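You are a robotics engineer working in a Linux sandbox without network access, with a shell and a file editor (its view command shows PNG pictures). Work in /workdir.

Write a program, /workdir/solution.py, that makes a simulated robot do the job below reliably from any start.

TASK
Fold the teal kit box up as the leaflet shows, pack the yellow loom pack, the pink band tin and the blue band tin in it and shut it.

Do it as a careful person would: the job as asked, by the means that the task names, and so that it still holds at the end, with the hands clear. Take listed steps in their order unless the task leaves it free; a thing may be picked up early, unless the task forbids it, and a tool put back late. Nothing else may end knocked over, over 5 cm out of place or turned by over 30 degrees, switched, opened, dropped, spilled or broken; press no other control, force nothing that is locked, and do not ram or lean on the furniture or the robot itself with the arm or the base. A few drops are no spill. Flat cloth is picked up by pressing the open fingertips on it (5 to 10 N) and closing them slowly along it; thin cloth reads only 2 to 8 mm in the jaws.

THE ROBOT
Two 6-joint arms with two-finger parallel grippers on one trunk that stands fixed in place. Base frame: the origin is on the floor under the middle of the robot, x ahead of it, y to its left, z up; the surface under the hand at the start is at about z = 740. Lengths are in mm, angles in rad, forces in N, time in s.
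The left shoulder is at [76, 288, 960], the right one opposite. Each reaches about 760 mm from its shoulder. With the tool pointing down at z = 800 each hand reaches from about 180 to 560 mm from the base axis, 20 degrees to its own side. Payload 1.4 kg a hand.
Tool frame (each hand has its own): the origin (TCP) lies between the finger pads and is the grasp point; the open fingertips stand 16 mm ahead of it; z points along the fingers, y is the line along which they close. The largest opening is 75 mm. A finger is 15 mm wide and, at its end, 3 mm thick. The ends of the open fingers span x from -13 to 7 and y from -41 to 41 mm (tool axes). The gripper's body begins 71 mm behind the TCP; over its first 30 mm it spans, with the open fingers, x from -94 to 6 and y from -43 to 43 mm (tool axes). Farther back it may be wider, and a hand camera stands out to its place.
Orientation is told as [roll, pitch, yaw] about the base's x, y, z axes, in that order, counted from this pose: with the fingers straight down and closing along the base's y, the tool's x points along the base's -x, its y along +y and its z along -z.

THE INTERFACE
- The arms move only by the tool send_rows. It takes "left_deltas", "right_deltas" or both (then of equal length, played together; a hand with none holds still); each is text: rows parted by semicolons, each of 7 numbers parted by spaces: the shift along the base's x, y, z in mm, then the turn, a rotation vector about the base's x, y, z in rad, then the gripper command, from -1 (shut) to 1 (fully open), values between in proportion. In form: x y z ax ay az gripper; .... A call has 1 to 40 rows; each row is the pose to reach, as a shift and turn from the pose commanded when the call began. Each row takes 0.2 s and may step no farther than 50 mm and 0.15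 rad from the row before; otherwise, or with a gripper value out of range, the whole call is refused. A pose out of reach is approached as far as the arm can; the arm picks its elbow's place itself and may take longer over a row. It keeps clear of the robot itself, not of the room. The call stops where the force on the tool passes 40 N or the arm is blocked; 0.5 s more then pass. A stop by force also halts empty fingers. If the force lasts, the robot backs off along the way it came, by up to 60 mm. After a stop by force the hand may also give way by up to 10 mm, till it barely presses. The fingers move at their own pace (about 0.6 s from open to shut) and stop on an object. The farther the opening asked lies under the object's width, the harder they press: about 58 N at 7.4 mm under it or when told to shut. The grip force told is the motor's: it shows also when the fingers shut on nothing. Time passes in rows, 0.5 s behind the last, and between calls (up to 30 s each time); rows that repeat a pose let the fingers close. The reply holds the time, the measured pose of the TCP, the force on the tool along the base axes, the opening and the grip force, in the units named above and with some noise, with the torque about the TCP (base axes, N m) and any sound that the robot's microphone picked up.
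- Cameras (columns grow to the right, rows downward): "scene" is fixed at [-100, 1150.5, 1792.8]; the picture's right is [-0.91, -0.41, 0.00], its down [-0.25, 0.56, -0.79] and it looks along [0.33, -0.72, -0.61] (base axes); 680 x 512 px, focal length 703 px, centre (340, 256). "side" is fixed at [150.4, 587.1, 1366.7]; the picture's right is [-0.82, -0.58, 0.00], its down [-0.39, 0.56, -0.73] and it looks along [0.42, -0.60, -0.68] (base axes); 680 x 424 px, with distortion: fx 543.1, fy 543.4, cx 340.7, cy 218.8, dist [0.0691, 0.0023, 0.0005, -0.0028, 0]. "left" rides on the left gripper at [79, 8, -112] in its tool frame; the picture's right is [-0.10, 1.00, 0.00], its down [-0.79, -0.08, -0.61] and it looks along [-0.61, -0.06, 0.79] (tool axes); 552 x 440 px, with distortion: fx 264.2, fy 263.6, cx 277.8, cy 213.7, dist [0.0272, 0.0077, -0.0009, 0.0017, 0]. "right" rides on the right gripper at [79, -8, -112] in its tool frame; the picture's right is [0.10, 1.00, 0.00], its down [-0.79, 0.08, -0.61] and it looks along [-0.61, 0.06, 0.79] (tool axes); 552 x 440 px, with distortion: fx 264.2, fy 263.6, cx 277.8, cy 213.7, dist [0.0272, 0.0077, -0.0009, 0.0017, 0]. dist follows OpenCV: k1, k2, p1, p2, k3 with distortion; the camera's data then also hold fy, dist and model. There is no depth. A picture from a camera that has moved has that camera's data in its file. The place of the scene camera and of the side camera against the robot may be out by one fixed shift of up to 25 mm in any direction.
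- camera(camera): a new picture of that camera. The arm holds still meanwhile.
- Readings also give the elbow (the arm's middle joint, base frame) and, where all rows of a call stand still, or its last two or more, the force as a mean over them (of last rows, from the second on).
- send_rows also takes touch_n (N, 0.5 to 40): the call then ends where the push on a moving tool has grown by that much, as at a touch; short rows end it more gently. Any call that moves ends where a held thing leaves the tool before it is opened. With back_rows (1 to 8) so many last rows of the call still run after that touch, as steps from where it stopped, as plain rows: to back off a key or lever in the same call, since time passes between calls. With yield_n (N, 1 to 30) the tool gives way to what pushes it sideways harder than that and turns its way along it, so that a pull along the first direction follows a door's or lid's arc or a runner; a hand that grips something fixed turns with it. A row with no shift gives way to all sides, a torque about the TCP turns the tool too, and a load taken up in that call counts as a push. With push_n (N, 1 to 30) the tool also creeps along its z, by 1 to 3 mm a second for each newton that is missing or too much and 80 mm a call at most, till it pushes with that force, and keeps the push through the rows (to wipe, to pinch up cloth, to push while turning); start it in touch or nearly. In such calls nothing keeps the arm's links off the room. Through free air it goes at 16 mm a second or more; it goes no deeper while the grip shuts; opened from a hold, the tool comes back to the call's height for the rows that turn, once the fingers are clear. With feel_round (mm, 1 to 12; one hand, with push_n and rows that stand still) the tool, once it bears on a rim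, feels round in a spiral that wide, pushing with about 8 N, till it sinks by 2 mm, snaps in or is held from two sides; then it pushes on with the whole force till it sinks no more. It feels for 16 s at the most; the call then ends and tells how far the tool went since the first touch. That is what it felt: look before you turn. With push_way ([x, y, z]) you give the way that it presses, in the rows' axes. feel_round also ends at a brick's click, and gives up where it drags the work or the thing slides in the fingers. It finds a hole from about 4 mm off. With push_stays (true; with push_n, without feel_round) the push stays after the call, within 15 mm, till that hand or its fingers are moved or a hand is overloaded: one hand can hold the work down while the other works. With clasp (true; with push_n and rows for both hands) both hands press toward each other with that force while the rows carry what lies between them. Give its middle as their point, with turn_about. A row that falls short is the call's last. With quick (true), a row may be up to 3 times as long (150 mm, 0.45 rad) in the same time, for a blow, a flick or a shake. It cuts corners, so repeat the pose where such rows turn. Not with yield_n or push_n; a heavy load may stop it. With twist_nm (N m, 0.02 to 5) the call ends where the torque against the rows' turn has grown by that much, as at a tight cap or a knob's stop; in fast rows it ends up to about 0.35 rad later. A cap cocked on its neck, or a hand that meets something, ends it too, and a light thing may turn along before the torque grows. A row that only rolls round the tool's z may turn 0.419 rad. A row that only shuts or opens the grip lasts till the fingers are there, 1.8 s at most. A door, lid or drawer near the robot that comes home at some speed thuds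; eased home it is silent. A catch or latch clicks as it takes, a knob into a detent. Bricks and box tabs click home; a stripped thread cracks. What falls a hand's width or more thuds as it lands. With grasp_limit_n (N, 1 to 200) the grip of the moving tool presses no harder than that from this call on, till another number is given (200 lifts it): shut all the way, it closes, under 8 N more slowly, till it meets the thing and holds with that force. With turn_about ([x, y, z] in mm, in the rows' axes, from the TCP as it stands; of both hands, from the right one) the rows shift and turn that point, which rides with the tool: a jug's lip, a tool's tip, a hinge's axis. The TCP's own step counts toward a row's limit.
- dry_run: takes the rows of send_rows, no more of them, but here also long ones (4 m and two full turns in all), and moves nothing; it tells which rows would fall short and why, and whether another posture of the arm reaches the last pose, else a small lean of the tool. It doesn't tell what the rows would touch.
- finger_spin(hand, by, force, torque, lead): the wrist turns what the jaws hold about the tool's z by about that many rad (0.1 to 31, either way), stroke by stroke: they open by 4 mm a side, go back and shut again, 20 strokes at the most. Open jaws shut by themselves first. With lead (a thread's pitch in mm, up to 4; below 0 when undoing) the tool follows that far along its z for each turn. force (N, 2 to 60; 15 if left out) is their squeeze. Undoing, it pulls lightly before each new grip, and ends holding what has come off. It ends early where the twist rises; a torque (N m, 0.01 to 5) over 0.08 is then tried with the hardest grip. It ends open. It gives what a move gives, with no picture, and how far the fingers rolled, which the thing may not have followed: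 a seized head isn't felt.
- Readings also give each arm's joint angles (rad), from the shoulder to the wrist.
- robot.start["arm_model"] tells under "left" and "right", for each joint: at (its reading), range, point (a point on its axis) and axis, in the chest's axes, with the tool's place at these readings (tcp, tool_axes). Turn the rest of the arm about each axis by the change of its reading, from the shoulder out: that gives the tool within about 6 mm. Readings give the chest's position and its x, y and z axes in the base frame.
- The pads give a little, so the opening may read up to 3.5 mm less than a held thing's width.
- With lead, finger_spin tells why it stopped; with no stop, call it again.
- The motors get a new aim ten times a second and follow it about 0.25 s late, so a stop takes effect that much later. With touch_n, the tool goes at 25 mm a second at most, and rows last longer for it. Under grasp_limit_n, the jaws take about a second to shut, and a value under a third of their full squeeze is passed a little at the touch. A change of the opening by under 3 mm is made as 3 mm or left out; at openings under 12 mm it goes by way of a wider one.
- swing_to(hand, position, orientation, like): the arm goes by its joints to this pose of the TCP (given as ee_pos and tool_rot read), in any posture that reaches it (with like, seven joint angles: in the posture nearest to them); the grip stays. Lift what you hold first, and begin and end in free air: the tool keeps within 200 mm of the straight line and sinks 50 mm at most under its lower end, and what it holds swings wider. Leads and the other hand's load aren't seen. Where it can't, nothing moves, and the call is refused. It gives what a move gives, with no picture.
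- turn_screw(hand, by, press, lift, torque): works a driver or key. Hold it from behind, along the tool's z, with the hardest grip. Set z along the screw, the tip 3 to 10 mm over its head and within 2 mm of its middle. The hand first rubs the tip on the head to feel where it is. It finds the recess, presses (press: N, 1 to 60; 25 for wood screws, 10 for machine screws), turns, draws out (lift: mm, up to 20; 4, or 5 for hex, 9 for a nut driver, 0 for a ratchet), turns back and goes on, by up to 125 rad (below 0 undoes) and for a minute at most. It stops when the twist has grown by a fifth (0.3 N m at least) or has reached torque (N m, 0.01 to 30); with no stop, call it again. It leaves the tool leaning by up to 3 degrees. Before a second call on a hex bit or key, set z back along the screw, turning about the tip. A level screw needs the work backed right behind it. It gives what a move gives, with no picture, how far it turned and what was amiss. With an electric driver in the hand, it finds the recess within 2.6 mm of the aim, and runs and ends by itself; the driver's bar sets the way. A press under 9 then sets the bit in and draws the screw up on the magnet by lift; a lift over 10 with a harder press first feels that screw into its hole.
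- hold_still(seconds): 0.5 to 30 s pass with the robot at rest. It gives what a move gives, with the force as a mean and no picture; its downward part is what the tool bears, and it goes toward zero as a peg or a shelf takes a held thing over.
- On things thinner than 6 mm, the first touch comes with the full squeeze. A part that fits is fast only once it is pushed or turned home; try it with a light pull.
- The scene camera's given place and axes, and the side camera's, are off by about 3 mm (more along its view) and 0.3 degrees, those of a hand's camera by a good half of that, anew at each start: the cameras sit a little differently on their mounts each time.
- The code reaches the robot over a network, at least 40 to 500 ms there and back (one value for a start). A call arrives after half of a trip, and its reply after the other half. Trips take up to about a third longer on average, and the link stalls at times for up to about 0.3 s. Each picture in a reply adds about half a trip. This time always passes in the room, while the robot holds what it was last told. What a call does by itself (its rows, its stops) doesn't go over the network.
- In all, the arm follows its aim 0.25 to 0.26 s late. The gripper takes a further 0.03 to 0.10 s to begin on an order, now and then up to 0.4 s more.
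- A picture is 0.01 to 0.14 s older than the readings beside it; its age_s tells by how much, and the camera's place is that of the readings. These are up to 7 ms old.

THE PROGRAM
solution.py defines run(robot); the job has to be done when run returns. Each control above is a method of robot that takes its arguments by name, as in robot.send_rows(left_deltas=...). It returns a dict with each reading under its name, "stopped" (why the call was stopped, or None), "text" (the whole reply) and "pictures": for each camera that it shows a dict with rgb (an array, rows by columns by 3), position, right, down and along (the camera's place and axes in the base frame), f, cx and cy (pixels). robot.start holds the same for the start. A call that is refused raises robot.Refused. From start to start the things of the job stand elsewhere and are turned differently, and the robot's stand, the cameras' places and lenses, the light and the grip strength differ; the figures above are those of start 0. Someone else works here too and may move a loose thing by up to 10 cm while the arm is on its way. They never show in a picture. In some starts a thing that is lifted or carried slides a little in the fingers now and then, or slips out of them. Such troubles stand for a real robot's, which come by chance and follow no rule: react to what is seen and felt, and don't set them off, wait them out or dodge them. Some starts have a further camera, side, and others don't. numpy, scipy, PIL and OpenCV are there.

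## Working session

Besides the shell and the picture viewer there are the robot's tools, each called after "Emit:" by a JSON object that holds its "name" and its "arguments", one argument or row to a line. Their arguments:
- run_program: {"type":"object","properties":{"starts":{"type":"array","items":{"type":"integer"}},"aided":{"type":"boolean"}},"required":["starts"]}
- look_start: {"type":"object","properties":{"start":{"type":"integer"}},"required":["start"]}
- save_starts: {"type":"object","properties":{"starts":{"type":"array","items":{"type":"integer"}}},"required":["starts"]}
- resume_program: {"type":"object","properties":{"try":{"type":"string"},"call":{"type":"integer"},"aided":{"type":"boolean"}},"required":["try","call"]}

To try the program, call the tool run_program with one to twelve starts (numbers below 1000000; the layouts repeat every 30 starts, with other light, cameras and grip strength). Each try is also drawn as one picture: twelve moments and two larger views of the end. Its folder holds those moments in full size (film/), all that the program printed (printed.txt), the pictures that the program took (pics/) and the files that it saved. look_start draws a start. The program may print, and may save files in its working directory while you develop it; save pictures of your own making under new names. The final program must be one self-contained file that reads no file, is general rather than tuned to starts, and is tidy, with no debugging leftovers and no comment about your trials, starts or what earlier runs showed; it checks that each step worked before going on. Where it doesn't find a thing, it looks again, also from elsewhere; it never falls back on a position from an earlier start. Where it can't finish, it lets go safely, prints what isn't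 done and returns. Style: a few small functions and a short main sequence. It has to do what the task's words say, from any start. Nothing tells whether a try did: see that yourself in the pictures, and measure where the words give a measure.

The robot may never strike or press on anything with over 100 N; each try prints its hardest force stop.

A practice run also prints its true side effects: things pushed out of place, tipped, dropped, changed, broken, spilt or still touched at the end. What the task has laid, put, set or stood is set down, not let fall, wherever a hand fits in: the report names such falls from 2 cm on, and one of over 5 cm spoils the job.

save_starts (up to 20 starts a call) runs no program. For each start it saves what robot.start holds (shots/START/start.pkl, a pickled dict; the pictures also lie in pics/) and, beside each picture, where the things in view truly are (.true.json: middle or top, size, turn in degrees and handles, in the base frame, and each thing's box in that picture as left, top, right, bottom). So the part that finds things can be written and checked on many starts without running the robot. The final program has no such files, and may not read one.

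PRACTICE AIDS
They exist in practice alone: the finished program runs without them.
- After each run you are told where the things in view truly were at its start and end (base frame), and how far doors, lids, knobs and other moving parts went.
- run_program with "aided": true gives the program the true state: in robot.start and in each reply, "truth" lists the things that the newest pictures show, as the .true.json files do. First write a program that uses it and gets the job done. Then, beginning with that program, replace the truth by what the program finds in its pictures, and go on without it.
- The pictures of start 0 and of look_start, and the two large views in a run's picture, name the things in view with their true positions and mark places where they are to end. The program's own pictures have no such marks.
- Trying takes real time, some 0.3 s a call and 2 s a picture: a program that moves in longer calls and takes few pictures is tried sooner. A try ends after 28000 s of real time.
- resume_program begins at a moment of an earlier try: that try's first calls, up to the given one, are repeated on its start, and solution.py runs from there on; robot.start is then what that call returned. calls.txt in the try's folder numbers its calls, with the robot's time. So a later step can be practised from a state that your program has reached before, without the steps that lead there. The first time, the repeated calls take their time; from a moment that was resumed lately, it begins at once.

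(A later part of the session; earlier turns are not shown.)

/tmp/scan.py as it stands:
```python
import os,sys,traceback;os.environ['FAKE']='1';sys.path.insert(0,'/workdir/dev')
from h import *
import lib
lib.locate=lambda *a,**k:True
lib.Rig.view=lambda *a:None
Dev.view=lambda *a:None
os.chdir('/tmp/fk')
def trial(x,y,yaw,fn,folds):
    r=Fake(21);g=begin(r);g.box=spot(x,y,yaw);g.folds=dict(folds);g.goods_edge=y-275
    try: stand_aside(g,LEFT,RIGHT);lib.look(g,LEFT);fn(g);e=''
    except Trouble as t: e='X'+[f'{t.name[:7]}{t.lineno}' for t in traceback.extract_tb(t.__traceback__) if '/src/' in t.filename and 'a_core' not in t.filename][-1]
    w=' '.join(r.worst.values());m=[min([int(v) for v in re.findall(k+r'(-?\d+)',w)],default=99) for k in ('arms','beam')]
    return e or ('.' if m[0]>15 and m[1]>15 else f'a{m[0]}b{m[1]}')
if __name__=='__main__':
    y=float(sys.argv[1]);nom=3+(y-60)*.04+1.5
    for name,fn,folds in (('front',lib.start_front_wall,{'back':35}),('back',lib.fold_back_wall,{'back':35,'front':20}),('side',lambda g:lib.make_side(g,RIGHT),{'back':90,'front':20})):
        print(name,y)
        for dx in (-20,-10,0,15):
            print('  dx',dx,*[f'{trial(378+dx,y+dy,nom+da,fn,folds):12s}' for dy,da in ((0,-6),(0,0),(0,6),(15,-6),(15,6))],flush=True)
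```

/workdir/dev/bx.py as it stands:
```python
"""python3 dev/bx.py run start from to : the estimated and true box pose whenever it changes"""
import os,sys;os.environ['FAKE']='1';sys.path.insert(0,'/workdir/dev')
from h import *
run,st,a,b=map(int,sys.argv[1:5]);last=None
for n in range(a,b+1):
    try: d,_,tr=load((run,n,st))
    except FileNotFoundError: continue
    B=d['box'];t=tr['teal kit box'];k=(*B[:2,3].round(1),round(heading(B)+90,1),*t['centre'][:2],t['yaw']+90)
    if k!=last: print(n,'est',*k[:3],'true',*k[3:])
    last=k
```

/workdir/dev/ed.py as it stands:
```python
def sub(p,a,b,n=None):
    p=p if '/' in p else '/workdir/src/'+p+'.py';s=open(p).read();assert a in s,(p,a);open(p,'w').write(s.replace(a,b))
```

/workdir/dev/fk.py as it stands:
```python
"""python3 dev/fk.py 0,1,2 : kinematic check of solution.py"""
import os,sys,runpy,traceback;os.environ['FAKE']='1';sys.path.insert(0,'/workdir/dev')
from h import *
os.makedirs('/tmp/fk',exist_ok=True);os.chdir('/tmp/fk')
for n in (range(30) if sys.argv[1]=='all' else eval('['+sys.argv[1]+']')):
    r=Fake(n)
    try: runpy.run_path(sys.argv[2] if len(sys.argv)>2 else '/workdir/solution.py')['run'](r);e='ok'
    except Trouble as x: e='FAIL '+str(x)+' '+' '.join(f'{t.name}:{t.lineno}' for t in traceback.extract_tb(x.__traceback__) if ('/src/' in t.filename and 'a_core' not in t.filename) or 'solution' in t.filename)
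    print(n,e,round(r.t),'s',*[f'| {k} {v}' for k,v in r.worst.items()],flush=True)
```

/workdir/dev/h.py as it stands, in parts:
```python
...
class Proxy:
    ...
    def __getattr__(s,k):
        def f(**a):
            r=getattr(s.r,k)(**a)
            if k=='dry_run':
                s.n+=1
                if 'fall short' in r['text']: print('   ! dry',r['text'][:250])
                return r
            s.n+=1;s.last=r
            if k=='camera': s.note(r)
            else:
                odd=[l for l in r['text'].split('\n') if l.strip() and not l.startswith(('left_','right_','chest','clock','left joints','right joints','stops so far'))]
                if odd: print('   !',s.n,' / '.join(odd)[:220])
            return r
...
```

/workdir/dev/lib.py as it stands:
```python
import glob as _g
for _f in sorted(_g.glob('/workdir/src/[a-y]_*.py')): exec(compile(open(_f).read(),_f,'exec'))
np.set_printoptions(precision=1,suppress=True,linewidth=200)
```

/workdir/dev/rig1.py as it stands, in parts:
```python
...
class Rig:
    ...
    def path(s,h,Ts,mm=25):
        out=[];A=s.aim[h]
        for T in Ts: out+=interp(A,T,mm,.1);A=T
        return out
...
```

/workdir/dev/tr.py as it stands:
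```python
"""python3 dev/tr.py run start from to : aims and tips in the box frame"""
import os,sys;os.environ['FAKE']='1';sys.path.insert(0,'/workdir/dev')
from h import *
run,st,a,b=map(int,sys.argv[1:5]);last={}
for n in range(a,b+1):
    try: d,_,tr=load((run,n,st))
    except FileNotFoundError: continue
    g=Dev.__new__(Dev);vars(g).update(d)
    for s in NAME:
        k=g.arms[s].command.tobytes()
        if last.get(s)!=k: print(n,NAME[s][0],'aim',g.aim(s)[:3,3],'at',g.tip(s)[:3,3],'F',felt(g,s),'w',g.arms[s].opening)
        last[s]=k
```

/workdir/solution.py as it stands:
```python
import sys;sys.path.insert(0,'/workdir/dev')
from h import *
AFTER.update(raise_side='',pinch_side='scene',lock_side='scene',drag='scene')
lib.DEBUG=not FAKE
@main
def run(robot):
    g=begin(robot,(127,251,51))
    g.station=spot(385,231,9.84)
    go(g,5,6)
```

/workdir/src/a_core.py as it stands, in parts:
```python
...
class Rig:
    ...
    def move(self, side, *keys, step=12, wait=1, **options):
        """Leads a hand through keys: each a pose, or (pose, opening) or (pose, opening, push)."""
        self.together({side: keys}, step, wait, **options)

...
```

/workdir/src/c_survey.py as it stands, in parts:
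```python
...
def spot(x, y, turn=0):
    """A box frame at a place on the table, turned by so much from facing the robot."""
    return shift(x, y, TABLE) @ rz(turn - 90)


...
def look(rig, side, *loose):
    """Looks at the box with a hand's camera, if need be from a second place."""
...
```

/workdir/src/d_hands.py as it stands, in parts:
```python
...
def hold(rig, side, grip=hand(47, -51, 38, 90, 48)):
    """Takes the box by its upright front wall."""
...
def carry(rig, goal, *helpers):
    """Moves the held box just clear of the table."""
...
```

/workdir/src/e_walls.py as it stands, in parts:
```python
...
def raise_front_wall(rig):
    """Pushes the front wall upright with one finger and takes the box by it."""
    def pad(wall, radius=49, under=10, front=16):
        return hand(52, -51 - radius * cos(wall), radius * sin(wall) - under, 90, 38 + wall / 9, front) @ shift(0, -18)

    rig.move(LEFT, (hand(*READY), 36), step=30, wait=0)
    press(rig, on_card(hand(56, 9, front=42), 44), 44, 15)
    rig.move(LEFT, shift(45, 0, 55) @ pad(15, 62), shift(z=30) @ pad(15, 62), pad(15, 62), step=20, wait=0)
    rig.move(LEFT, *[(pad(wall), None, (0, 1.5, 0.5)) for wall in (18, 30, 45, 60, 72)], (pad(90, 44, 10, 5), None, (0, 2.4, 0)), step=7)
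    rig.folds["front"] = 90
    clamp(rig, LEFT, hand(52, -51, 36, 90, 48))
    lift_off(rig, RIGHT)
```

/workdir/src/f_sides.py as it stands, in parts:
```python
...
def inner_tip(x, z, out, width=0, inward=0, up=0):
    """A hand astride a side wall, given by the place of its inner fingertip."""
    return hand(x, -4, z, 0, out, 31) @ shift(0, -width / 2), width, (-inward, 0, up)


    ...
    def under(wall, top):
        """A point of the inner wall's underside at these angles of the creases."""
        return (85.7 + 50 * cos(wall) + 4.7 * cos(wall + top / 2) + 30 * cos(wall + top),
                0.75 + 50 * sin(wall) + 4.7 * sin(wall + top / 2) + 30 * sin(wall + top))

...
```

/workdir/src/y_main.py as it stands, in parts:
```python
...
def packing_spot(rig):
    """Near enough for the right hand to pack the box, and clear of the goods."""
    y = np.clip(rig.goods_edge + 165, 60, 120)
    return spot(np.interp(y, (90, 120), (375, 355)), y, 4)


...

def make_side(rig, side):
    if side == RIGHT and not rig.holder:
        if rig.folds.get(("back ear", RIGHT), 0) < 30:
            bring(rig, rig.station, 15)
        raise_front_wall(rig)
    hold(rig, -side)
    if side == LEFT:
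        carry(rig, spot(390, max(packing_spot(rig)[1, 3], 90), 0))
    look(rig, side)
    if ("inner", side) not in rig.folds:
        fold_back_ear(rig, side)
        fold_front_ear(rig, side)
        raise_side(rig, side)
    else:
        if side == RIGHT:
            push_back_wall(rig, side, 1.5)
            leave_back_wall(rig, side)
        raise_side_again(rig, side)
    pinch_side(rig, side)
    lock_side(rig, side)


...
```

View /workdir/runs/135_start51/film.png

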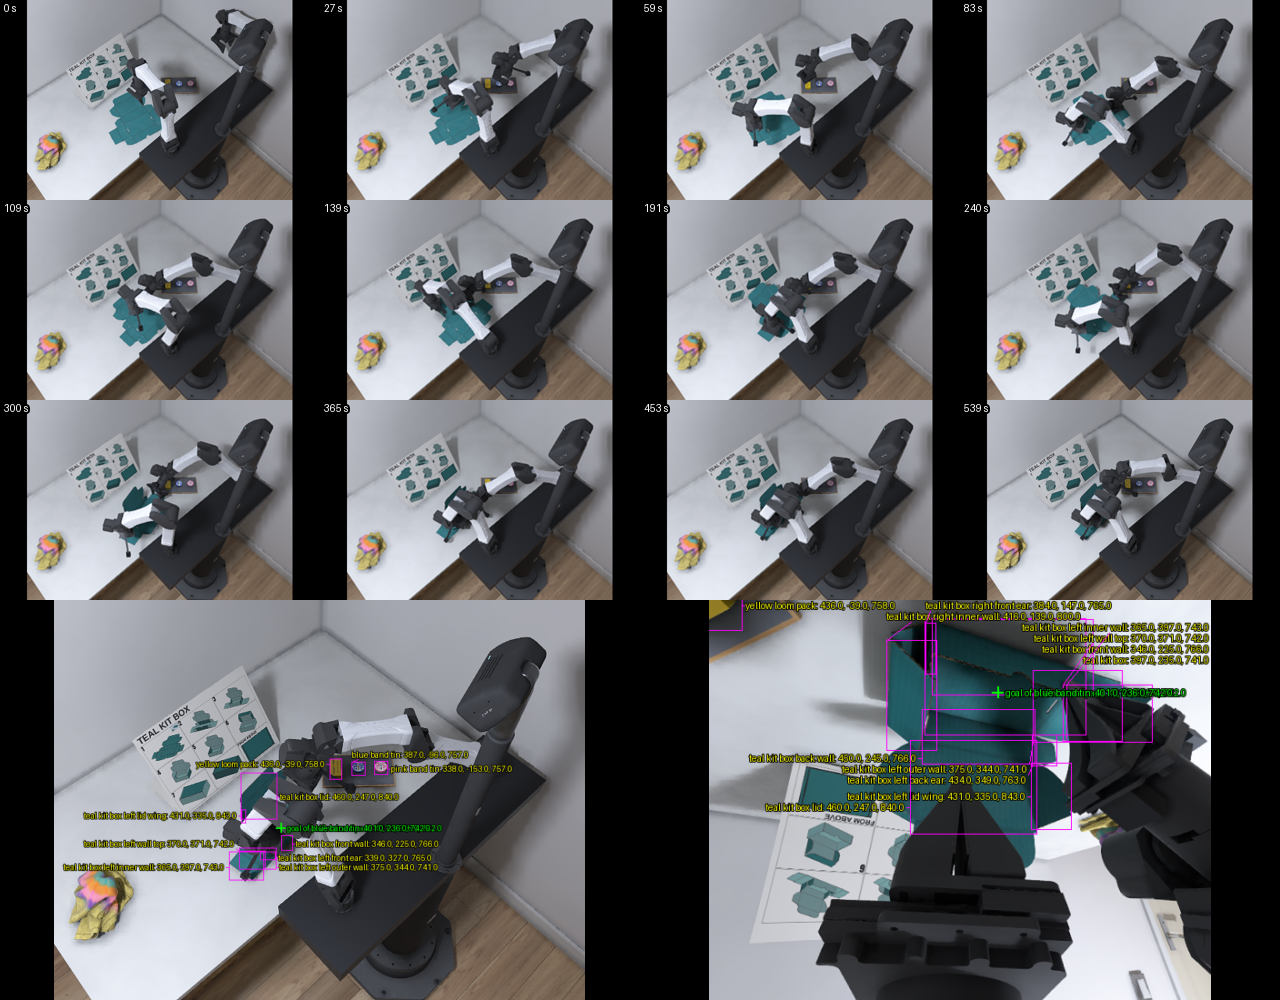

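```bash
cd /workdir && python3 dev/tr.py 135 51 263 277; python3 dev/tr.py 135 51 311 372; python3 dev/bx.py 135 51 251 400; grep -n "" runs/135_start51/calls.txt | sed -n '14,28p' | cut -c1-200
```

```text
263 l aim [ 83.1 -24.5 165. ] at [ 81.4 -24.9 164.5] F [ 0.  -0.   0.5] w 0.0
263 r aim [123.8 -37.4  71.8] at [125.9 -37.3  71.4] F [-0.3  0.2 -0.1] w 0.0
265 l aim [190. -25. 110.] at [190.6 -26.6 109.7] F [-0.1  0.1 -0.4] w 35.9
267 r aim [56.   9.  16.5] at [59.  10.1 17.7] F [ 0.1 -0.3 -0.1] w 44.1
269 r aim [56.   9.   4.5] at [58.4  6.7  3.6] F [ -0.1   0.5 -14. ] w 44.1
271 l aim [ 55.2 -93.6   9.9] at [ 54.6 -93.   10.3] F [ 0.2 -0.2  0.2] w 35.9
273 l aim [ 53.2 -33.1  35. ] at [ 50.3 -53.5  36.6] F [-2.2  5.8 -4.8] w 36.3
275 l aim [ 49.7 -48.   37.6] at [ 49.7 -48.   37.6] F [-0.1  0.2  0.3] w 1.5
275 r aim [53.6 17.1 13.1] at [53.6 17.1 13.1] F [ 0.6 -2.3  0.1] w 44.1
277 l aim [ 83.6 -48.8 114.6] at [ 85.  -46.1 112.9] F [ 0.  -0.8  0.7] w 19.7
311 l aim [ 83.1 -24.9 165. ] at [ 82.1 -25.4 164.4] F [ 0.  -0.1  0.4] w 0.0
311 r aim [121.5 -39.   71.7] at [124.7 -39.   71.5] F [ 0.  -0.5 -0.3] w 0.0
313 l aim [190. -25. 110.] at [187.3 -26.1 108.8] F [ 0.4 -0.4  1.1] w 36.1
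315 r aim [56.   9.  16.5] at [56.9  8.5 18.2] F [-0.2  0.4 -0.7] w 43.7
317 r aim [56.   9.   4.5] at [57.4  7.1  3.3] F [ -0.1   0.4 -14. ] w 43.7
319 l aim [ 55.2 -93.6   9.9] at [ 54.7 -89.9  11.9] F [-0.5  0.4 -1.4] w 36.1
321 l aim [ 53.2 -33.1  35. ] at [ 53.  -32.6  37.2] F [-1.   2.9 -2.4] w 36.3
323 l aim [ 52. -51.  36.] at [ 52.4 -45.3  36.5] F [ 0.1 -0.5 -0.3] w 1.5
325 l aim [ 52. -51.  36.] at [ 54.  -45.9  34.4] F [  0.2  -0.4 -14.1] w 1.5
327 l aim [ 52.  -45.9  36. ] at [ 53.9 -45.4  34. ] F [ -0.1  -0.2 -14.4] w 1.5
329 r aim [56.  -7.7 68.1] at [56.5 -8.5 65.5] F [ 0.1 -0.4  0.3] w 43.7
331 r aim [ 65.8 -53.8 165. ] at [ 65.9 -53.9 167.6] F [-0.3  0.3 -0.6] w 0.0
335 r aim [104. 105.  14.] at [101.4 103.5  16.2] F [ 0.8 -0.6 -0. ] w 0.0
337 r aim [103.  20.  10.] at [105.   23.2   8.3] F [ 0.7 -1.2  1.2] w 0.0
339 r aim [52. 26.  9.] at [51.9 25.5  8.9] F [-0.5  0.4 -0.4] w 0.0
341 r aim [47. 38.  9.] at [48.1 43.2 13.4] F [-0.2  0.7 -0.2] w 0.0
343 r aim [65.  0. 65.] at [65.9 -0.7 62.5] F [ 0.6 -0.8  0.8] w 0.0
345 r aim [ 65.5 -54.1 165. ] at [ 65.1 -53.5 166.5] F [-0.4  0.5  0.1] w 0.0
348 r aim [112. -95.  22.] at [112.3 -94.8  21.8] F [-0.2  0.1  0. ] w 0.0
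350 r aim [ 42. -36.  22.] at [ 43.9 -35.8  24.1] F [-1.5 -2.3 -1.1] w 0.0
352 r aim [ 70. -15.  75.] at [ 70.3 -15.3  71.8] F [ 0.6 -0.3  0.8] w 0.0
354 r aim [205.  -4.  12.] at [204.8  -4.5  12.1] F [ 0.   0.  -0.1] w 0.0
356 l aim [ 51.3 -54.6  45.1] at [ 52.2 -51.9  44.2] F [ 0.1 -0.5  0.3] w 1.5
358 r aim [178.  -4.  12.] at [181.4  -3.1  10.4] F [-1.1  0.4 -0.5] w 0.0
360 l aim [ 48.  -54.6  36. ] at [ 50.1 -52.9  34.2] F [ -0.1  -0.5 -14.3] w 1.5
362 r aim [95.2 -4.  81.4] at [89.5 -4.4 86.3] F [-0.8  0.1 -0.1] w 0.0
364 r aim [71.2 -4.  39.5] at [69.3 -2.5 64.3] F [ -7.    5.  -10.5] w 41.8
366 r aim [75.9 -4.  22.3] at [74.2  0.3 55.2] F [ -3.8   4.9 -11. ] w 24.6
368 r aim [84. -4. 22.] at [72.8  0.6 26. ] F [ 1.2 -0.5 -1.5] w 0.0
370 l aim [ 48.  -54.6  37. ] at [ 50.2 -52.8  34.3] F [  0.3  -0.6 -13.4] w 1.5
372 r aim [ 84.  -27.2 123.6] at [ 83.9 -27.7 120.9] F [-0.2  0.2  0.8] w 18.1
251 est 358.9 231.6 18.4 true 360.0 233.0 18.0
257 est 385.0 231.0 9.8 true 360.0 233.0 18.0
260 est 385.0 231.0 9.8 true 387.0 231.0 11.0
263 est 385.7 229.5 11.6 true 387.0 231.0 11.0
291 est 417.0 232.1 6.7 true 418.0 235.0 7.0
305 est 385.0 231.0 9.8 true 418.0 235.0 7.0
308 est 385.0 231.0 9.8 true 387.0 231.0 11.0
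311 est 385.6 229.3 11.2 true 387.0 231.0 11.0
333 est 395.4 233.1 11.5 true 396.0 236.0 12.0
346 est 393.6 235.3 11.6 true 396.0 236.0 12.0
379 est 395.3 237.3 11.5 true 397.0 235.0 11.0
388 est 395.1 236.9 11.5 true 397.0 235.0 11.0
397 est 395.5 236.9 11.4 true 397.0 235.0 11.0
14:14 16.6 s camera
15:15 17.3 s dry_run
16:16 19.8 s send_rows
17:17 20.0 s camera
18:18 20.6 s dry_run
19:19 23.0 s send_rows
20:20 23.2 s camera
21:21 23.8 s dry_run
22:22 26.8 s send_rows
23:23 27.0 s camera
24:24 27.8 s dry_run
25:25 29.9 s send_rows
26:26 30.1 s camera
27:27 30.7 s dry_run
28:28 33.2 s send_rows
```

```bash
cd /workdir && for s in 34 43 45 46 47 48 49 54 55; do n=$(grep -o "\[[0-9]*\] #5" runs/127_start$s/log.txt | tr -dc '0-9 ' | cut -d' ' -f1); echo "== $s $n"; python3 dev/tr.py 127 $s $((n+6)) $((n+12)) | cut -c1-100; python3 dev/bx.py 127 $s $n $((n+22)) | tr '\n' ';'; echo; done
```

```text
== 34 219
225 l aim [190. -25. 110.] at [189.9 -26.3 107.6] F [ 0.3 -0.5  1.7] w 36.0
225 r aim [56.   9.   4.5] at [54.2  6.   3.6] F [  0.1   0.8 -15.1] w 42.9
227 l aim [ 55.2 -93.6   9.9] at [ 53.7 -93.1  10.3] F [ 1.5 -1.3  2.4] w 36.0
229 l aim [ 53.2 -33.1  35. ] at [ 51.2 -58.4  33.2] F [-1.7  6.1 -4.2] w 36.3
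231 l aim [ 52. -51.  36.] at [ 45.6 -40.3  43. ] F [ 1.1 -1.  -1.7] w 1.3
219 est 377.5 133.6 7.0 true 382.0 133.0 7.0;238 est 393.7 136.6 6.4 true 396.0 135.0 7.0;
== 43 209
215 l aim [190. -25. 110.] at [189.5 -25.8 109.7] F [ 0.1 -0.   0.2] w 36.2
215 r aim [56.   9.   4.5] at [55.4  5.6  3.5] F [ -0.    1.  -15.3] w 43.2
217 l aim [ 55.2 -93.6   9.9] at [ 54.  -92.9   9.9] F [ 1.6 -1.8  2.3] w 36.2
219 l aim [ 53.2 -33.1  35. ] at [ 49.8 -42.7  37.2] F [-1.2  4.8 -3.8] w 36.5
221 l aim [ 52. -51.  36.] at [ 48.6 -49.2  38.2] F [ 1.5 -0.6  0.5] w 1.3
209 est 379.1 109.5 4.8 true 393.0 109.0 5.0;228 est 385.8 109.1 3.4 true 395.0 109.0 4.0;
== 45 204
210 l aim [190. -25. 110.] at [189.5 -29.2 107.5] F [ 0.4 -0.2  1.5] w 36.0
210 r aim [56.   9.   4.5] at [56.   8.2  4.1] F [  0.1   0.3 -14.8] w 44.1
212 l aim [ 55.2 -93.6   9.9] at [ 54.8 -93.8  11. ] F [-1.7  1.1 -2.7] w 36.0
214 l aim [ 53.2 -33.1  35. ] at [ 50.5 -32.2  38.1] F [-0.3  2.7 -1.6] w 36.2
216 l aim [ 52. -51.  36.] at [ 50.6 -44.4  38.1] F [ 0.5 -1.   0.5] w 1.4
204 est 377.1 76.5 6.5 true 375.0 77.0 7.0;223 est 389.1 80.1 7.1 true 384.0 81.0 7.0;
== 46 237
243 l aim [190. -25. 110.] at [187.9 -26.  110.4] F [0.2 0.  0. ] w 36.4
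243 r aim [56.   9.   4.5] at [54.6  6.7  4.6] F [  0.1   0.8 -15.6] w 44.0
245 l aim [ 55.2 -93.6   9.9] at [ 55.3 -94.8  10. ] F [-0.7  0.4 -1.8] w 36.4
247 l aim [ 53.2 -33.1  35. ] at [ 51.  -48.1  36.5] F [-2.2  5.3 -5.6] w 36.7
249 l aim [ 52. -51.  36.] at [ 50.  -47.4  38.1] F [ 0.7 -0.7 -0.5] w 1.4
237 est 378.0 79.6 5.6 true 374.0 81.0 6.0;256 est 386.4 79.7 5.3 true 380.0 82.0 6.0;
== 47 206
212 l aim [190. -25. 110.] at [190.1 -26.7 108.8] F [ 0.1 -0.3  0.5] w 36.0
212 r aim [56.   9.   4.5] at [53.6  5.7  4.3] F [ -0.1   1.4 -16. ] w 43.8
214 l aim [ 55.2 -93.6   9.9] at [ 55.2 -93.6  11.6] F [-2.9  2.4 -5.5] w 36.0
216 l aim [ 53.2 -33.1  35. ] at [ 51.7 -56.3  34.4] F [-2.3  6.6 -5.8] w 36.6
218 l aim [ 52. -51.  36.] at [ 46.  -45.1  45.3] F [-1.4  0.7 -4.9] w 1.2
206 est 376.3 79.2 4.5 true 382.0 88.0 5.0;225 est 386.3 80.9 4.3 true 389.0 89.0 5.0;
== 48 224
230 l aim [190. -25. 110.] at [190.4 -25.1 109. ] F [ 0.3 -0.1  0.4] w 36.5
230 r aim [56.   9.   4.5] at [56.1  7.2  4.3] F [  0.    0.7 -15.3] w 43.3
232 l aim [ 55.2 -93.6   9.9] at [ 55.3 -93.    9.4] F [ 1.  -0.7  1.4] w 36.5
234 l aim [ 53.2 -33.1  35. ] at [ 49.8 -33.6  39.1] F [-0.9  3.5 -3. ] w 36.5
236 l aim [ 52. -51.  36.] at [ 49.  -48.8  38.1] F [ 0.9 -0.1  0.1] w 1.1
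224 est 376.5 83.3 4.0 true 378.0 82.0 4.0;243 est 383.1 83.8 3.1 true 381.0 83.0 3.0;
== 49 250
256 l aim [190. -25. 110.] at [188.9 -27.6 108.9] F [0.4 0.  0.7] w 36.0
256 r aim [56.   9.   4.5] at [54.9  2.2 -0.2] F [  0.5   0.8 -14.3] w 43.2
258 l aim [ 55.2 -93.6   9.9] at [ 56.5 -94.9   8.8] F [ 0.8 -0.7  0.9] w 36.0
260 l aim [ 53.2 -33.1  35. ] at [ 49.3 -32.3  39.5] F [-0.5  2.9 -2.6] w 36.3
262 l aim [ 52. -51.  36.] at [ 49.4 -46.7  37.9] F [ 1.1 -0.7  0.1] w 1.3
250 est 375.6 76.3 7.3 true 378.0 74.0 8.0;269 est 387.6 78.0 7.5 true 387.0 78.0 8.0;
== 54 200
206 l aim [190. -25. 110.] at [190.4 -23.2 109.7] F [0.  0.1 0.7] w 36.0
206 r aim [56.   9.   4.5] at [56.8  6.9  4.5] F [ -0.2   0.9 -15.4] w 43.2
208 l aim [ 55.2 -93.6   9.9] at [ 55.6 -94.6  10.4] F [-1.9  1.6 -3.8] w 36.0
210 l aim [ 53.2 -33.1  35. ] at [ 51.2 -36.2  37.6] F [-0.7  3.1 -2.5] w 36.0
212 l aim [ 52. -51.  36.] at [ 49.6 -43.4  37.6] F [ 1.4 -1.2  1.3] w 1.4
200 est 377.4 149.5 8.7 true 379.0 158.0 9.0;219 est 391.3 155.0 9.2 true 386.0 162.0 10.0;
== 55 226
232 l aim [190. -25. 110.] at [189.8 -26.3 108.6] F [ 0.1 -0.2  1. ] w 35.9
232 r aim [56.   9.   4.5] at [55.1  6.8  3.6] F [  0.1   0.7 -15. ] w 43.9
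234 l aim [ 55.2 -93.6   9.9] at [ 55.3 -93.7   9.2] F [ 0.9 -0.7  1.4] w 36.0
236 l aim [ 53.2 -33.1  35. ] at [ 49.4 -37.6  37.2] F [ 0.3  3.4 -1.4] w 36.0
238 l aim [ 52. -51.  36.] at [ 48.9 -46.7  37.7] F [ 1.7 -0.7  1.4] w 1.4
226 est 377.1 81.4 4.2 true 372.0 82.0 4.0;245 est 386.4 82.5 3.5 true 377.0 84.0 4.0;
```

```bash
cd /workdir && for s in 34 43 45 46 47 48 49 54 55; do echo "== $s"; python3 dev/tr.py 127 $s 200 420 | grep -B1 -A1 "aim \[71.2" | cut -c1-100 | awk '{printf "%s | ", $0} NR%3==0{print ""}' | sed 's/-- | //; s/  */ /g; s/aim \[[^]]*\]//g'; echo; done
```

```text
== 34

== 43

== 45

== 46

== 47

== 48

== 49

== 54

== 55
```

```bash
cd /workdir && diff bak/src_126/f_sides.py bak/src_134/f_sides.py | head -80; cat dev/roll_stats.py
```

```text
4a5,7
> BEHIND = hand(175, 100, 60, 0, 35, 20), hand(140, 100, 50, 0, 42, 14), hand(62, 90, 44, 0, 50, 3)
> 
> 
38,41c41,54
< def roll_side(rig, side):
<     """Raises a side flap, rolls it over the ears and pinches the double wall together."""
<     def inner(x, z, out, width=0, inward=0, up=0):
<         return hand(x, -4, z, 0, out, 31) @ shift(0, -width / 2), width, (-inward, 0, up)
---
> def push_back_wall(rig, side, force):
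>     """Pushes the back wall upright from behind: while it leans back, its ear holds the side wall's top up."""
>     rig.move(side, (hand(*READY), 0, FREE), *BEHIND, step=25, wait=0)
>     rig.move(side, hand(62, 66, 44, 0, 50, 3), (hand(62, 58, 44, 0, 50, 3), None, (0, -force, 0)), step=6)
> 
> 
> def leave_back_wall(rig, side):
>     rig.move(side, (BEHIND[-1], None, FREE), *BEHIND[-2::-1], hand(*READY), step=25, wait=0)
> 
> 
> def inner_tip(x, z, out, width=0, inward=0, up=0):
>     """A hand astride a side wall, given by the place of its inner fingertip."""
>     return hand(x, -4, z, 0, out, 31) @ shift(0, -width / 2), width, (-inward, 0, up)
> 
43,44c56,57
<     def outer(x, z, out, width, up=0):
<         return hand(x, -4, z, 0, out, 31) @ shift(0, width / 2), width, (0, 0, up)
---
> def outer_tip(x, z, out, width, inward=0, up=0):
>     return hand(x, -4, z, 0, out, 31) @ shift(0, width / 2), width, (-inward, 0, up)
45a59,61
> 
> def raise_side(rig, side):
>     """Tilts the box to get a finger under a flat side flap, raises that and turns its end over the ears."""
51,52c67,68
<     grip, rig.heard = rig.aim(-side), ""
<     rig.move(side, inner(205, 70, 35), inner(205, 12, 45), step=25, wait=0)
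---
>     grip = rig.aim(-side)
>     rig.move(side, inner_tip(205, 70, 35), inner_tip(205, 12, 45), step=25, wait=0)
54c70
<     rig.move(side, inner(178, 12, 45), step=10, wait=0)
---
>     rig.move(side, inner_tip(178, 12, 45), step=10, wait=0)
56,61c72,91
<     rig.folds.update({("outer", side): 45, ("top", side): 35, ("inner", side): 35})
<     rig.move(side, inner(165, 25, 45), inner(*under(30, 18), 45, 0, 0.5, 0.5), inner(*under(50, 28), 42, 0, 1),
<              inner(*under(70, 35), 35, 0, 1.3))
<     rig.move(side, inner(*under(88, 45), 30, 20, 1.5, -0.5), inner(*under(91, 70), 30, 42, 1, -1.5),
<              inner(53, 50, 30, 42, 0.5, -2), inner(55, 35, 20, 36, 0, -2), inner(64, 24, 8, 24, 0, -1.5), step=10)
<     pinch = outer(87, 22, -3, 17), outer(87, 22, 4, 12, 0.5), outer(86.5, 22, 12, 0, 0.5), outer(84, 22, 0, 0, -2)
---
>     rig.move(side, inner_tip(165, 25, 45), inner_tip(*under(30, 18), 45, 0, 0.5, 0.5),
>              inner_tip(*under(50, 28), 42, 0, 1), inner_tip(*under(70, 35), 35, 0, 1.3))
>     rig.move(side, inner_tip(*under(88, 45), 30, 20, 1.5, -0.5), inner_tip(*under(91, 70), 30, 42, 1, -1.5),
>              inner_tip(53, 50, 30, 42, 0.5, -2), step=10, wait=0)
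>     rig.folds.update({("outer", side): 60, ("top", side): 44, ("inner", side): 66})
> 
> 
> def raise_side_again(rig, side):
>     """Pushes a wall that has sprung open upright with one finger, and its end down with the other."""
>     rig.move(side, outer_tip(175, 70, 40, 75), outer_tip(140, 18, 45, 75), step=25, wait=0)
>     rig.move(side, outer_tip(105, 24, 45, 75, 0.5), outer_tip(89, 26, 45, 75, 1.5), outer_tip(89, 26, 36, 60, 1.5, -0.5),
>              outer_tip(89, 25, 28, 48, 1, -1.5), step=8, wait=0)
> 
> 
> def pinch_side(rig, side):
>     """Pinches the double wall together over the ears and shears it down, so that its tabs enter their slots."""
>     grip, rig.heard = rig.aim(-side), ""
>     rig.move(side, inner_tip(55, 35, 20, 36, 0, -2), inner_tip(64, 24, 8, 24, 0, -1.5), step=10)
>     pinch = (outer_tip(87, 22, -3, 17), outer_tip(87, 22, 4, 12, up=0.5), outer_tip(86.5, 22, 12, 0, up=0.5),
>              outer_tip(84, 22, 0, 0, up=-2))
68,70c98,107
<     # Leaning the shut fingers inward shears the inner wall down, so that its tabs enter their slots.
<     rig.move(side, outer(84, 22, -16, 0, -5), step=6, wait=2)
<     rig.move(side, outer(84, 22, -16, 0), inner(76, 22, -12, 26), inner(71, 26, 0, 26), inner(71, 70, 5, 26), step=15, wait=0)
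---
>     for lean, force in ((-16, 5), (-24, 13), (-32, 14)):
>         rig.move(side, outer_tip(84, 22, lean, 0, up=-force), step=6, wait=2)
>         if "click" in rig.heard or side == LEFT:
import os,sys,re;os.environ['FAKE']='1';sys.path.insert(0,'/workdir/dev')
from h import *
for d in sorted(sum([glob.glob(f'/workdir/runs/{r}_start*') for r in sys.argv[1:]],[])):
    run,st=map(int,re.findall(r'\d+',d.split('/')[-1]));txt=open(d+'/log.txt').read()
    for m in re.finditer(r'\[(\d+)\] > roll_side (-?1)\n(.*?)\[(\d+)\]',txt,re.S):
        n,s,mid,e=int(m[1]),int(m[2]),m[3],int(m[4]);out=[]
        for k in range(n+10,e,2):
            try: D,_,tr=load((run,k,st))
            except FileNotFoundError: continue
            g=Dev.__new__(Dev);vars(g).update(D);t=g.tip(s)[:3,3]
            out.append(f'{t[0]:.0f},{t[1]:.0f},{t[2]:.0f} w{g.arms[s].opening:.1f}')
        h=g.tip(-s)[:3,3]
        print(run,st,'LR'[s>0],g.box[:2,3].round(),round(heading(g.box)+90),'|'.join(out[1:-1]),'hold',h.round(),'click' if 'click' in mid else '-')
```

```bash
cd /workdir && python3 dev/roll_stats.py 113 127 | cut -c1-170; python3 dev/tr.py 134 54 238 262 | tail -9
```

```text
113 31 R [404.  93.] 8 76,-3,24 w24.4|83,-3,22 w5.8|84,-1,23 w9.9 hold [ 47. -54.  37.] click
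113 31 L [393.  86.] -1 74,-2,23 w23.8|83,-3,23 w6.1|84,-4,22 w11.0 hold [ 53. -55.  34.] click
113 32 R [382.  84.] 4 71,-5,23 w24.4|83,-4,23 w5.9|83,-5,24 w11.1 hold [ 47. -56.  37.] click
113 32 L [390.  86.] 0 73,-3,24 w24.3|83,-4,23 w5.9|84,-4,22 w10.9 hold [ 52. -55.  34.] click
113 33 R [383.  82.] 7 71,-5,24 w23.7|83,-4,24 w5.9|83,-5,25 w10.7 hold [ 47. -57.  35.] click
113 33 L [391.  88.] 0 73,-3,25 w23.9|83,-3,24 w5.9|83,-3,23 w10.5 hold [ 54. -57.  36.] click
113 37 R [383. 105.] 5 75,-4,22 w24.2|83,-5,22 w5.8|84,-4,24 w10.8 hold [ 51. -55.  35.] click
113 37 L [394.  91.] 0 74,-3,23 w24.2|83,-4,23 w6.0|85,-4,22 w11.3 hold [ 56. -57.  36.] click
113 38 R [383.  86.] 5 74,-4,23 w24.2|83,-4,22 w5.9|84,-3,24 w10.9 hold [ 49. -55.  35.] click
113 38 L [394.  86.] 0 73,-2,22 w24.6|83,-2,23 w5.9|84,-3,23 w10.9 hold [ 52. -58.  34.] click
113 39 R [378.  96.] 6 74,-4,23 w23.5|83,-5,23 w6.0|84,-3,25 w10.8 hold [ 48. -54.  35.] click
113 39 L [392.  89.] 0 74,-5,22 w24.5|83,-5,22 w5.8|84,-5,22 w11.3 hold [ 56. -53.  35.] click
113 40 R [380. 124.] 8 77,-1,25 w23.7|89,-9,16 w0.0|89,-9,16 w0.0|86,-27,123 w18.3|190,-26,110 w18.3|248,-105,171 w18.3 hold [ 42. -56.  34.] -
113 42 R [380.  96.] 5 74,-3,22 w24.3|83,-4,23 w5.8|83,-3,24 w10.9 hold [ 49. -54.  35.] click
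113 42 L [393.  89.] 0 73,-3,24 w24.3|83,-3,24 w6.1|85,-4,23 w10.9 hold [ 55. -57.  34.] click
127 34 R [393. 138.] 7 73,-5,24 w24.1|83,-5,23 w5.9|84,-3,24 w11.2 hold [ 48. -59.  40.] click
127 34 L [392.  89.] 0 74,-2,24 w23.8|83,-2,23 w5.9|85,-3,23 w10.9 hold [ 50. -56.  33.] click
127 43 R [383. 112.] 4 73,-4,23 w23.7|83,-6,22 w5.8|84,-5,24 w11.2 hold [ 48. -56.  35.] click
127 43 L [389.  89.] 0 73,-4,23 w24.3|83,-4,23 w5.8|83,-5,22 w11.2 hold [ 51. -52.  34.] click
127 45 R [389.  80.] 7 75,-4,22 w23.8|83,-4,21 w5.8|84,-3,23 w11.0 hold [ 53. -60.  35.] -
127 45 L [390.  90.] 0 75,-3,23 w24.1|83,-3,23 w5.8|85,-4,23 w11.3 hold [ 52. -51.  33.] click
127 46 R [385.  82.] 6 74,-5,23 w24.1|83,-5,22 w5.6|83,-3,26 w10.4 hold [ 51. -53.  37.] click
127 46 L [393.  91.] 0 75,-3,22 w24.4|83,-4,23 w5.9|85,-4,23 w11.2 hold [ 52. -56.  35.] click
127 47 R [385.  82.] 5 71,-4,24 w24.3|83,-4,24 w5.7|84,-4,24 w11.7 hold [ 46. -58.  41.] click
127 47 L [396.  93.] 0 73,-4,24 w24.3|83,-4,23 w5.7|84,-4,23 w11.1 hold [ 53. -58.  35.] click
127 48 R [382.  85.] 4 72,-3,24 w23.9|83,-4,24 w5.7|83,-4,26 w10.6 hold [ 49. -55.  36.] click
127 48 L [392.  89.] -1 74,-3,23 w24.3|83,-3,23 w5.7|83,-3,23 w10.6 hold [ 50. -56.  35.] click
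127 49 R [386.  80.] 8 74,-4,23 w24.1|81,-3,24 w6.3|81,-2,24 w5.6|80,-25,123 w23.8|186,-24,110 w23.8|246,-110,171 w23.8 hold [ 53. -55.  36.] -
127 49 R [384.  78.] 7 82,-10,16 w24.4|83,-6,20 w5.6|83,-5,24 w10.6 hold [ 52. -48.  36.] click
127 49 L [390.  91.] 0 75,-2,24 w24.4|83,-2,24 w5.9|85,-3,24 w10.9 hold [ 53. -56.  33.] click
127 54 R [389. 156.] 9 76,-7,20 w23.8|83,-8,19 w5.4|82,-3,27 w9.5 hold [ 49. -59.  36.] -
127 55 R [385.  85.] 4 72,-3,24 w24.7|83,-4,24 w6.0|84,-4,24 w11.2 hold [ 49. -56.  35.] click
127 55 L [392.  90.] 0 74,-3,23 w24.3|83,-2,23 w5.8|85,-2,23 w11.1 hold [ 49. -54.  35.] click
242 l aim [ 49.3 -62.7  45.3] at [ 49.7 -58.8  46.3] F [-0.4 -0.5 -0.7] w 1.4
244 r aim [178.  -4.  12.] at [180.3  -3.8  11.7] F [-1.   0.3 -0.7] w 0.0
246 l aim [ 46.  -62.7  36. ] at [ 47.7 -61.6  35.8] F [ -0.8  -0.2 -15.9] w 1.4
248 r aim [95.2 -4.  81.4] at [91.  -5.8 83.3] F [ 0.  -0.4  0.2] w 0.0
250 r aim [71.2 -4.  39.5] at [70.8 -5.1 40.1] F [-0.5  0.2 -2.5] w 41.8
252 r aim [75.9 -4.  22.3] at [75.3 -6.3 20.2] F [ 0.5  0.  -0.9] w 24.1
255 r aim [84. -4. 22.] at [85.8 -6.8 19.3] F [-0.   0.4 -1.5] w 5.8
258 r aim [84. -4. 22.] at [82.4 -4.  27. ] F [ 1.7  1.1 -4.1] w 9.5
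261 r aim [84. -4. 22.] at [83.3 -4.6 24.8] F [  1.6   0.9 -10.9] w 13.9
```

```bash
cd /workdir && python3 - <<'E'
import sys;sys.path.insert(0,'dev')
from ed import sub
sub('e_walls','''    rig.move(LEFT, *[(pad(wall), None, (0, 1.5, 0.5)) for wall in (18, 30, 45, 60, 72)], (pad(90, 44, 10, 5), None, (0, 2.4, 0)), step=7)
''','''    # The finger stays low at first, lest the wall's edge be caught under its tip.
    sweep = [(pad(wall, 49, under), None, (0, 1.5, 0.3)) for wall, under in ((18, 10), (30, 18), (45, 21), (60, 19), (72, 14))]
    rig.move(LEFT, *sweep, (pad(90, 44, 10, 5), None, (0, 2.4, 0)), step=7)
''')
sub('f_sides','''    rig.move(side, inner_tip(*under(88, 45), 30, 20, 1.5, -0.5), inner_tip(*under(91, 70), 30, 42, 1, -1.5),
             inner_tip(53, 50, 30, 42, 0.5, -2), step=10, wait=0)''','''    rig.move(side, inner_tip(*under(88, 45), 30, 36, 1.5, -0.5), inner_tip(*under(91, 70), 30, 54, 1, -1.5),
             inner_tip(53, 50, 30, 45, 0.5, -2), step=10, wait=0)''')
sub('y_main','''        carry(rig, spot(390, max(packing_spot(rig)[1, 3], 90), 0))
    look(rig, side)
    if ("inner", side) not in rig.folds:''','''        carry(rig, spot(390, max(packing_spot(rig)[1, 3], 90), 0))
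    elif not flat and rig.box[1, 3] > 170:
        carry(rig, spot(385, 160, 8))
    look(rig, side)
    if flat:''')
sub('y_main','''def make_side(rig, side):
''','''def make_side(rig, side):
    flat = ("inner", side) not in rig.folds
''')
sub('dev/h.py','''                odd=[l for''','''                for hh in ('left','right'):
                    if hh+'_wrist_force' in r and norm(r[hh+'_wrist_force'])>27: print('   F',s.n,hh,np.array(r[hh+'_wrist_force']))
                odd=[l for''')
E
sed -i "s/drag='scene'/drag=''/" solution.py; sed -i "s/^lib.DEBUG=not FAKE/lib.DEBUG=not FAKE;WATCH.update(raise_front_wall='',clamp='')/" solution.py; python3 dev/fk.py 51; cat > /tmp/scan4.py <<'E'
import sys;sys.path.insert(0,'/tmp')
from scan import *
F={"back":85,"front":90,("inner",RIGHT):66,("top",RIGHT):44,("outer",RIGHT):50}
def f(g): lib.hold(g,LEFT);lib.make_side(g,RIGHT)
for p in ((395,235,11),(385,169,8),(395,169,12),(385,150,4),(410,100,4)): print(p,trial(*p,f,F))
E
python3 /tmp/scan4.py
```

```text
51 ok 195 s | pinch_side:99l wrist40 | pinch_side:102l wrist40 | lock_side:115l wrist65 | lock_side:116l wrist59 | lift_off:30l wrist59
(395, 235, 11) .
(385, 169, 8) .
(395, 169, 12) Xpush_ba43
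(385, 150, 4) .
(410, 100, 4) .
```

```bash
cd /workdir && python3 - <<'E'
import sys;sys.path.insert(0,'dev')
from ed import sub
sub('y_main','''rig.box[1, 3] > 170:
        carry(rig, spot(385, 160, 8))''','''rig.box[1, 3] > 158:
        carry(rig, spot(385, 155, 7))''')
E
sed -i 's/for p in .*: print/for p in ((395,235,11),(395,157,12),(400,157,9),(385,150,4),(415,157,9)): print/' /tmp/scan4.py; python3 /tmp/scan4.py
```

```text
(395, 235, 11) .
(395, 157, 12) Xpush_ba43
(400, 157, 9) .
(385, 150, 4) .
(415, 157, 9) Xpush_ba43
```

Emit:
{"name": "resume_program", "arguments": {
  "try": "127_start51",
  "call": 251,
  "aided": true
}}

```text
start 51: the program ran to its end; ended at 578 s after 170 calls; force stops 0; side effects: kit box front is still touched; picture: runs/136_start51/film.png
truly, at the start (base frame, mm): teal kit box middle [343.0, 282.0, 741.0], turned -101.0 degrees; yellow loom pack middle [436.0, -39.0, 758.0], turned -41.0 degrees; teal kit box inside top [347.0, 281.0, 742.0], turned -101.0 degrees; pink band tin middle [338.0, -153.0, 757.0], turned -41.0 degrees; blue band tin middle [387.0, -96.0, 757.0], turned -41.0 degrees; teal kit box right outer wall middle [322.0, 173.0, 741.0], turned to -0.0 degrees (shut 90.0, open 0.0); teal kit box right front ear middle [250.0, 193.0, 741.0], turned to -0.0 degrees (shut 90.0, open 0.0); teal kit box right wall top middle [316.0, 146.0, 741.0], turned to -0.0 degrees (shut 90.0, open 0.0); teal kit box front wall middle [269.0, 296.0, 741.0], turned to 0.0 degrees (shut 90.0, open 0.0); teal kit box right back ear middle [396.0, 164.0, 741.0], turned to 0.0 degrees (shut 90.0, open 0.0); teal kit box back wall middle [418.0, 267.0, 741.0], turned to -0.0 degrees (shut 90.0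, open 0.0); teal kit box right inner wall middle [311.0, 120.0, 741.0], turned to -0.0 degrees (shut 90.0, open 0.0); teal kit box right lid wing middle [474.0, 158.0, 741.0], turned to 0.0 degrees (shut 90.0, open 0.0); teal kit box left outer wall middle [365.0, 390.0, 741.0], turned to -0.0 degrees (shut 90.0, open 0.0); teal kit box lid middle [491.0, 252.0, 741.0], turned to -0.0 degrees (shut 90.0, open 0.0); teal kit box left front ear middle [291.0, 399.0, 741.0], turned to -0.0 degrees (shut 90.0, open 0.0)
truly, at the end (base frame, mm): teal kit box middle [392.0, 126.0, 741.0], turned -90.0 degrees; yellow loom pack middle [437.0, -40.0, 758.0], turned -41.0 degrees; teal kit box inside top [396.0, 126.0, 742.0], turned -90.0 degrees; pink band tin middle [338.0, -153.0, 757.0], turned -41.0 degrees; blue band tin middle [387.0, -97.0, 757.0], turned -41.0 degrees; teal kit box right front ear middle [363.0, 43.0, 765.0], turned to 89.4 degrees (shut 90.0, open 0.0); teal kit box right wall top middle [392.0, 43.0, 791.0], turned to 88.5 degrees (shut 90.0, open 0.0); teal kit box right inner wall middle [392.0, 46.0, 767.0], turned to 90.7 degrees (shut 90.0, open 0.0); teal kit box right outer wall middle [392.0, 40.0, 766.0], turned to 89.4 degrees (shut 90.0, open 0.0); teal kit box front wall middle [341.0, 126.0, 766.0], turned to 89.2 degrees (shut 90.0, open 0.0); teal kit box right back ear middle [422.0, 43.0, 765.0], turned to 89.4 degrees (shut 90.0, open 0.0); teal kit box back wall middle [444.0, 127.0, 766.0], turned to 89.4 degrees (shut 90.0, open 0.0); teal kit box right lid wing middle [448.0, 31.0, 843.0], turned to 0.0 degrees (shut 90.0, open 0.0); teal kit box left lid wing middle [429.0, 206.0, 844.0], turned to 84.6 degrees (shut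 90.0, open 0.0); teal kit box lid middle [448.0, 127.0, 841.0], turned to -3.6 degrees (shut 90.0, open 0.0); teal kit box left wall top middle [392.0, 210.0, 791.0], turned to 95.1 degrees (shut 90.0, open 0.0)
truly, parts that move: teal kit box right outer wall turns from 90 (shut) to 0 (open) degrees: -0 at the start, -0 to 90.6 on the way, 89.4 at the end; teal kit box right front ear turns from 90 (shut) to 0 (open) degrees: -0 at the start, -0 to 172 on the way, 89.4 at the end; teal kit box right wall top turns from 90 (shut) to 0 (open) degrees: -0 at the start, -0.4 to 88.5 on the way, 88.5 at the end; teal kit box front wall turns from 90 (shut) to 0 (open) degrees: 0 at the start, 0 to 89.9 on the way, 89.2 at the end; teal kit box right back ear turns from 90 (shut) to 0 (open) degrees: 0 at the start, -15.9 to 165.8 on the way, 89.4 at the end; teal kit box back wall turns from 90 (shut) to 0 (open) degrees: -0 at the start, -0 to 90.3 on the way, 89.4 at the end; teal kit box right inner wall turns from 90 (shut) to 0 (open) degrees: -0 at the start, -0 to 106.8 on the way, 90.7 at the end; teal kit box right lid wing turns from 90 (shut) to 0 (open) degrees: 0 at the start, 0 to 0 on the way, 0 at the end
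finished
Trying to fold and lock the right side: the right hand cannot reach far enough
at make_side:56 fold_back_ear:14
```

```bash
cd /workdir && cut -c1-200 runs/136_start51/log.txt | head -50;  python3 dev/bx.py 136 51 251 320
```

```text
[251] #5
[251] > drag
agreeing 190 {} [262] box [1. 2. 0.] 0 tilt 0 fw=21 lfe=35 llw=40 rbe=-16
[264] raise_front_wall:119 l aim [190. -25. 110.] at [190.3 -26.8 110.4] F [-0.1  0.4 -0.7] w 35.9
[270] raise_front_wall:121 l aim [ 55.2 -93.6   9.9] at [ 55.1 -92.8  10.2] F [ 0.2 -0.2  0.9] w 35.9
[272] raise_front_wall:124 l aim [ 53.2 -33.1  35. ] at [ 49.1 -32.7  36.2] F [1.7 2.1 0.6] w 36.1
[274] clamp:89 l aim [ 52. -51.  36.] at [ 50.2 -46.9  36.2] F [ 1.4 -0.9  1.3] w 1.5
[276] clamp:92 l aim [ 52. -51.  36.] at [ 53.  -47.5  33.4] F [  1.   -0.6 -13. ] w 1.5
[278] clamp:93 l aim [ 52.  -47.5  36. ] at [ 52.5 -47.2  33.5] F [  0.9  -0.4 -13.3] w 1.5
agreeing 203 {} [283] box [-0.  1.  0.] -1 tilt 0 bw=87 fw=89 lbe=-16 lfe=35 llw=40
Trying to fold and lock the right side: the right hand cannot reach far enough
   at make_side:56 fold_back_ear:14
agreeing 181 {'row': 1} [292] box [2. 2. 0.] -1 tilt 0 bw=87 fw=89 lbe=-16 lfe=35 llw=40
agreeing 179 {} [301] box [1. 2. 0.] 0 tilt 0 bw=87 fw=89 lbe=-16 lfe=35 llw=40
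agreeing 189 {'rbe': 88} [314] box [3. 2. 0.] 0 tilt 0 bw=82 fw=89 lbe=-16 lfe=35 llw=40
[320] > raise_side 1
[332] > pinch_side 1
   ! 340 heard: click
[343] box [-3. -1.  2.] 1 tilt 2 fw=90 lfe=35 llw=40 rbe=89 rfe=89 riw=94 row=89 rwt=85
[343] > lock_side 1
[352] box [-3. -1.  0.] 0 tilt 0 bw=88 fw=90 lbe=-14 lfe=35 llw=40
[352] #6
agreeing 261 {} [359] box [-1.  1.  0.] -1 tilt 0 lbe=-14 lfe=35 llw=40 rfe=89 rwt=88
[363] clamp:89 r aim [ 47. -51.  38.] at [ 46.5 -50.   40.8] F [-0.6  0.1 -0.6] w 1.5
[365] clamp:92 r aim [ 47. -51.  38.] at [ 49.6 -51.2  36.3] F [ -0.7  -0.  -14.5] w 1.5
[367] clamp:93 r aim [ 47.  -51.2  38. ] at [ 49.6 -51.2  36.5] F [ -0.7  -0.  -14.7] w 1.5
agreeing 245 {} [372] box [ 2. -1.  1.] 0 tilt 1 bw=88 fw=90 llw=40 rbe=89 rfe=89 riw=91 row=89 rwt=88
agreeing 230 {'lbe': 76} [385] box [ 0. -1.  0.] 0 tilt 0 bw=88 fw=89 l=-5 llw=65 rbe=89 rfe=89 riw=91 row=89 rwt=88
[391] > raise_side -1
[403] > pinch_side -1
   ! 409 heard: click
[412] box [1. 0. 0.] 0 tilt 0 fw=89 lbe=89 lfe=89 liw=84 llw=85 low=90 lwt=95 rfe=89 riw=91 row=89 rwt=88
[412] > lock_side -1
[421] box [2. 0. 0.] 0 tilt 0 bw=89 fw=89 l=-4 llw=85 lwt=95 rbe=89 rfe=89 riw=91 row=89 rwt=88
251 est 358.9 231.6 18.4 true 360.0 233.0 18.0
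257 est 385.0 231.0 9.8 true 360.0 233.0 18.0
262 est 385.7 230.5 11.9 true 388.0 232.0 12.0
283 est 394.4 234.4 12.2 true 395.0 237.0 12.0
292 est 391.9 236.0 12.2 true 394.0 237.0 12.0
301 est 391.9 235.7 12.0 true 394.0 237.0 12.0
314 est 391.6 236.9 11.9 true 394.0 237.0 12.0
```

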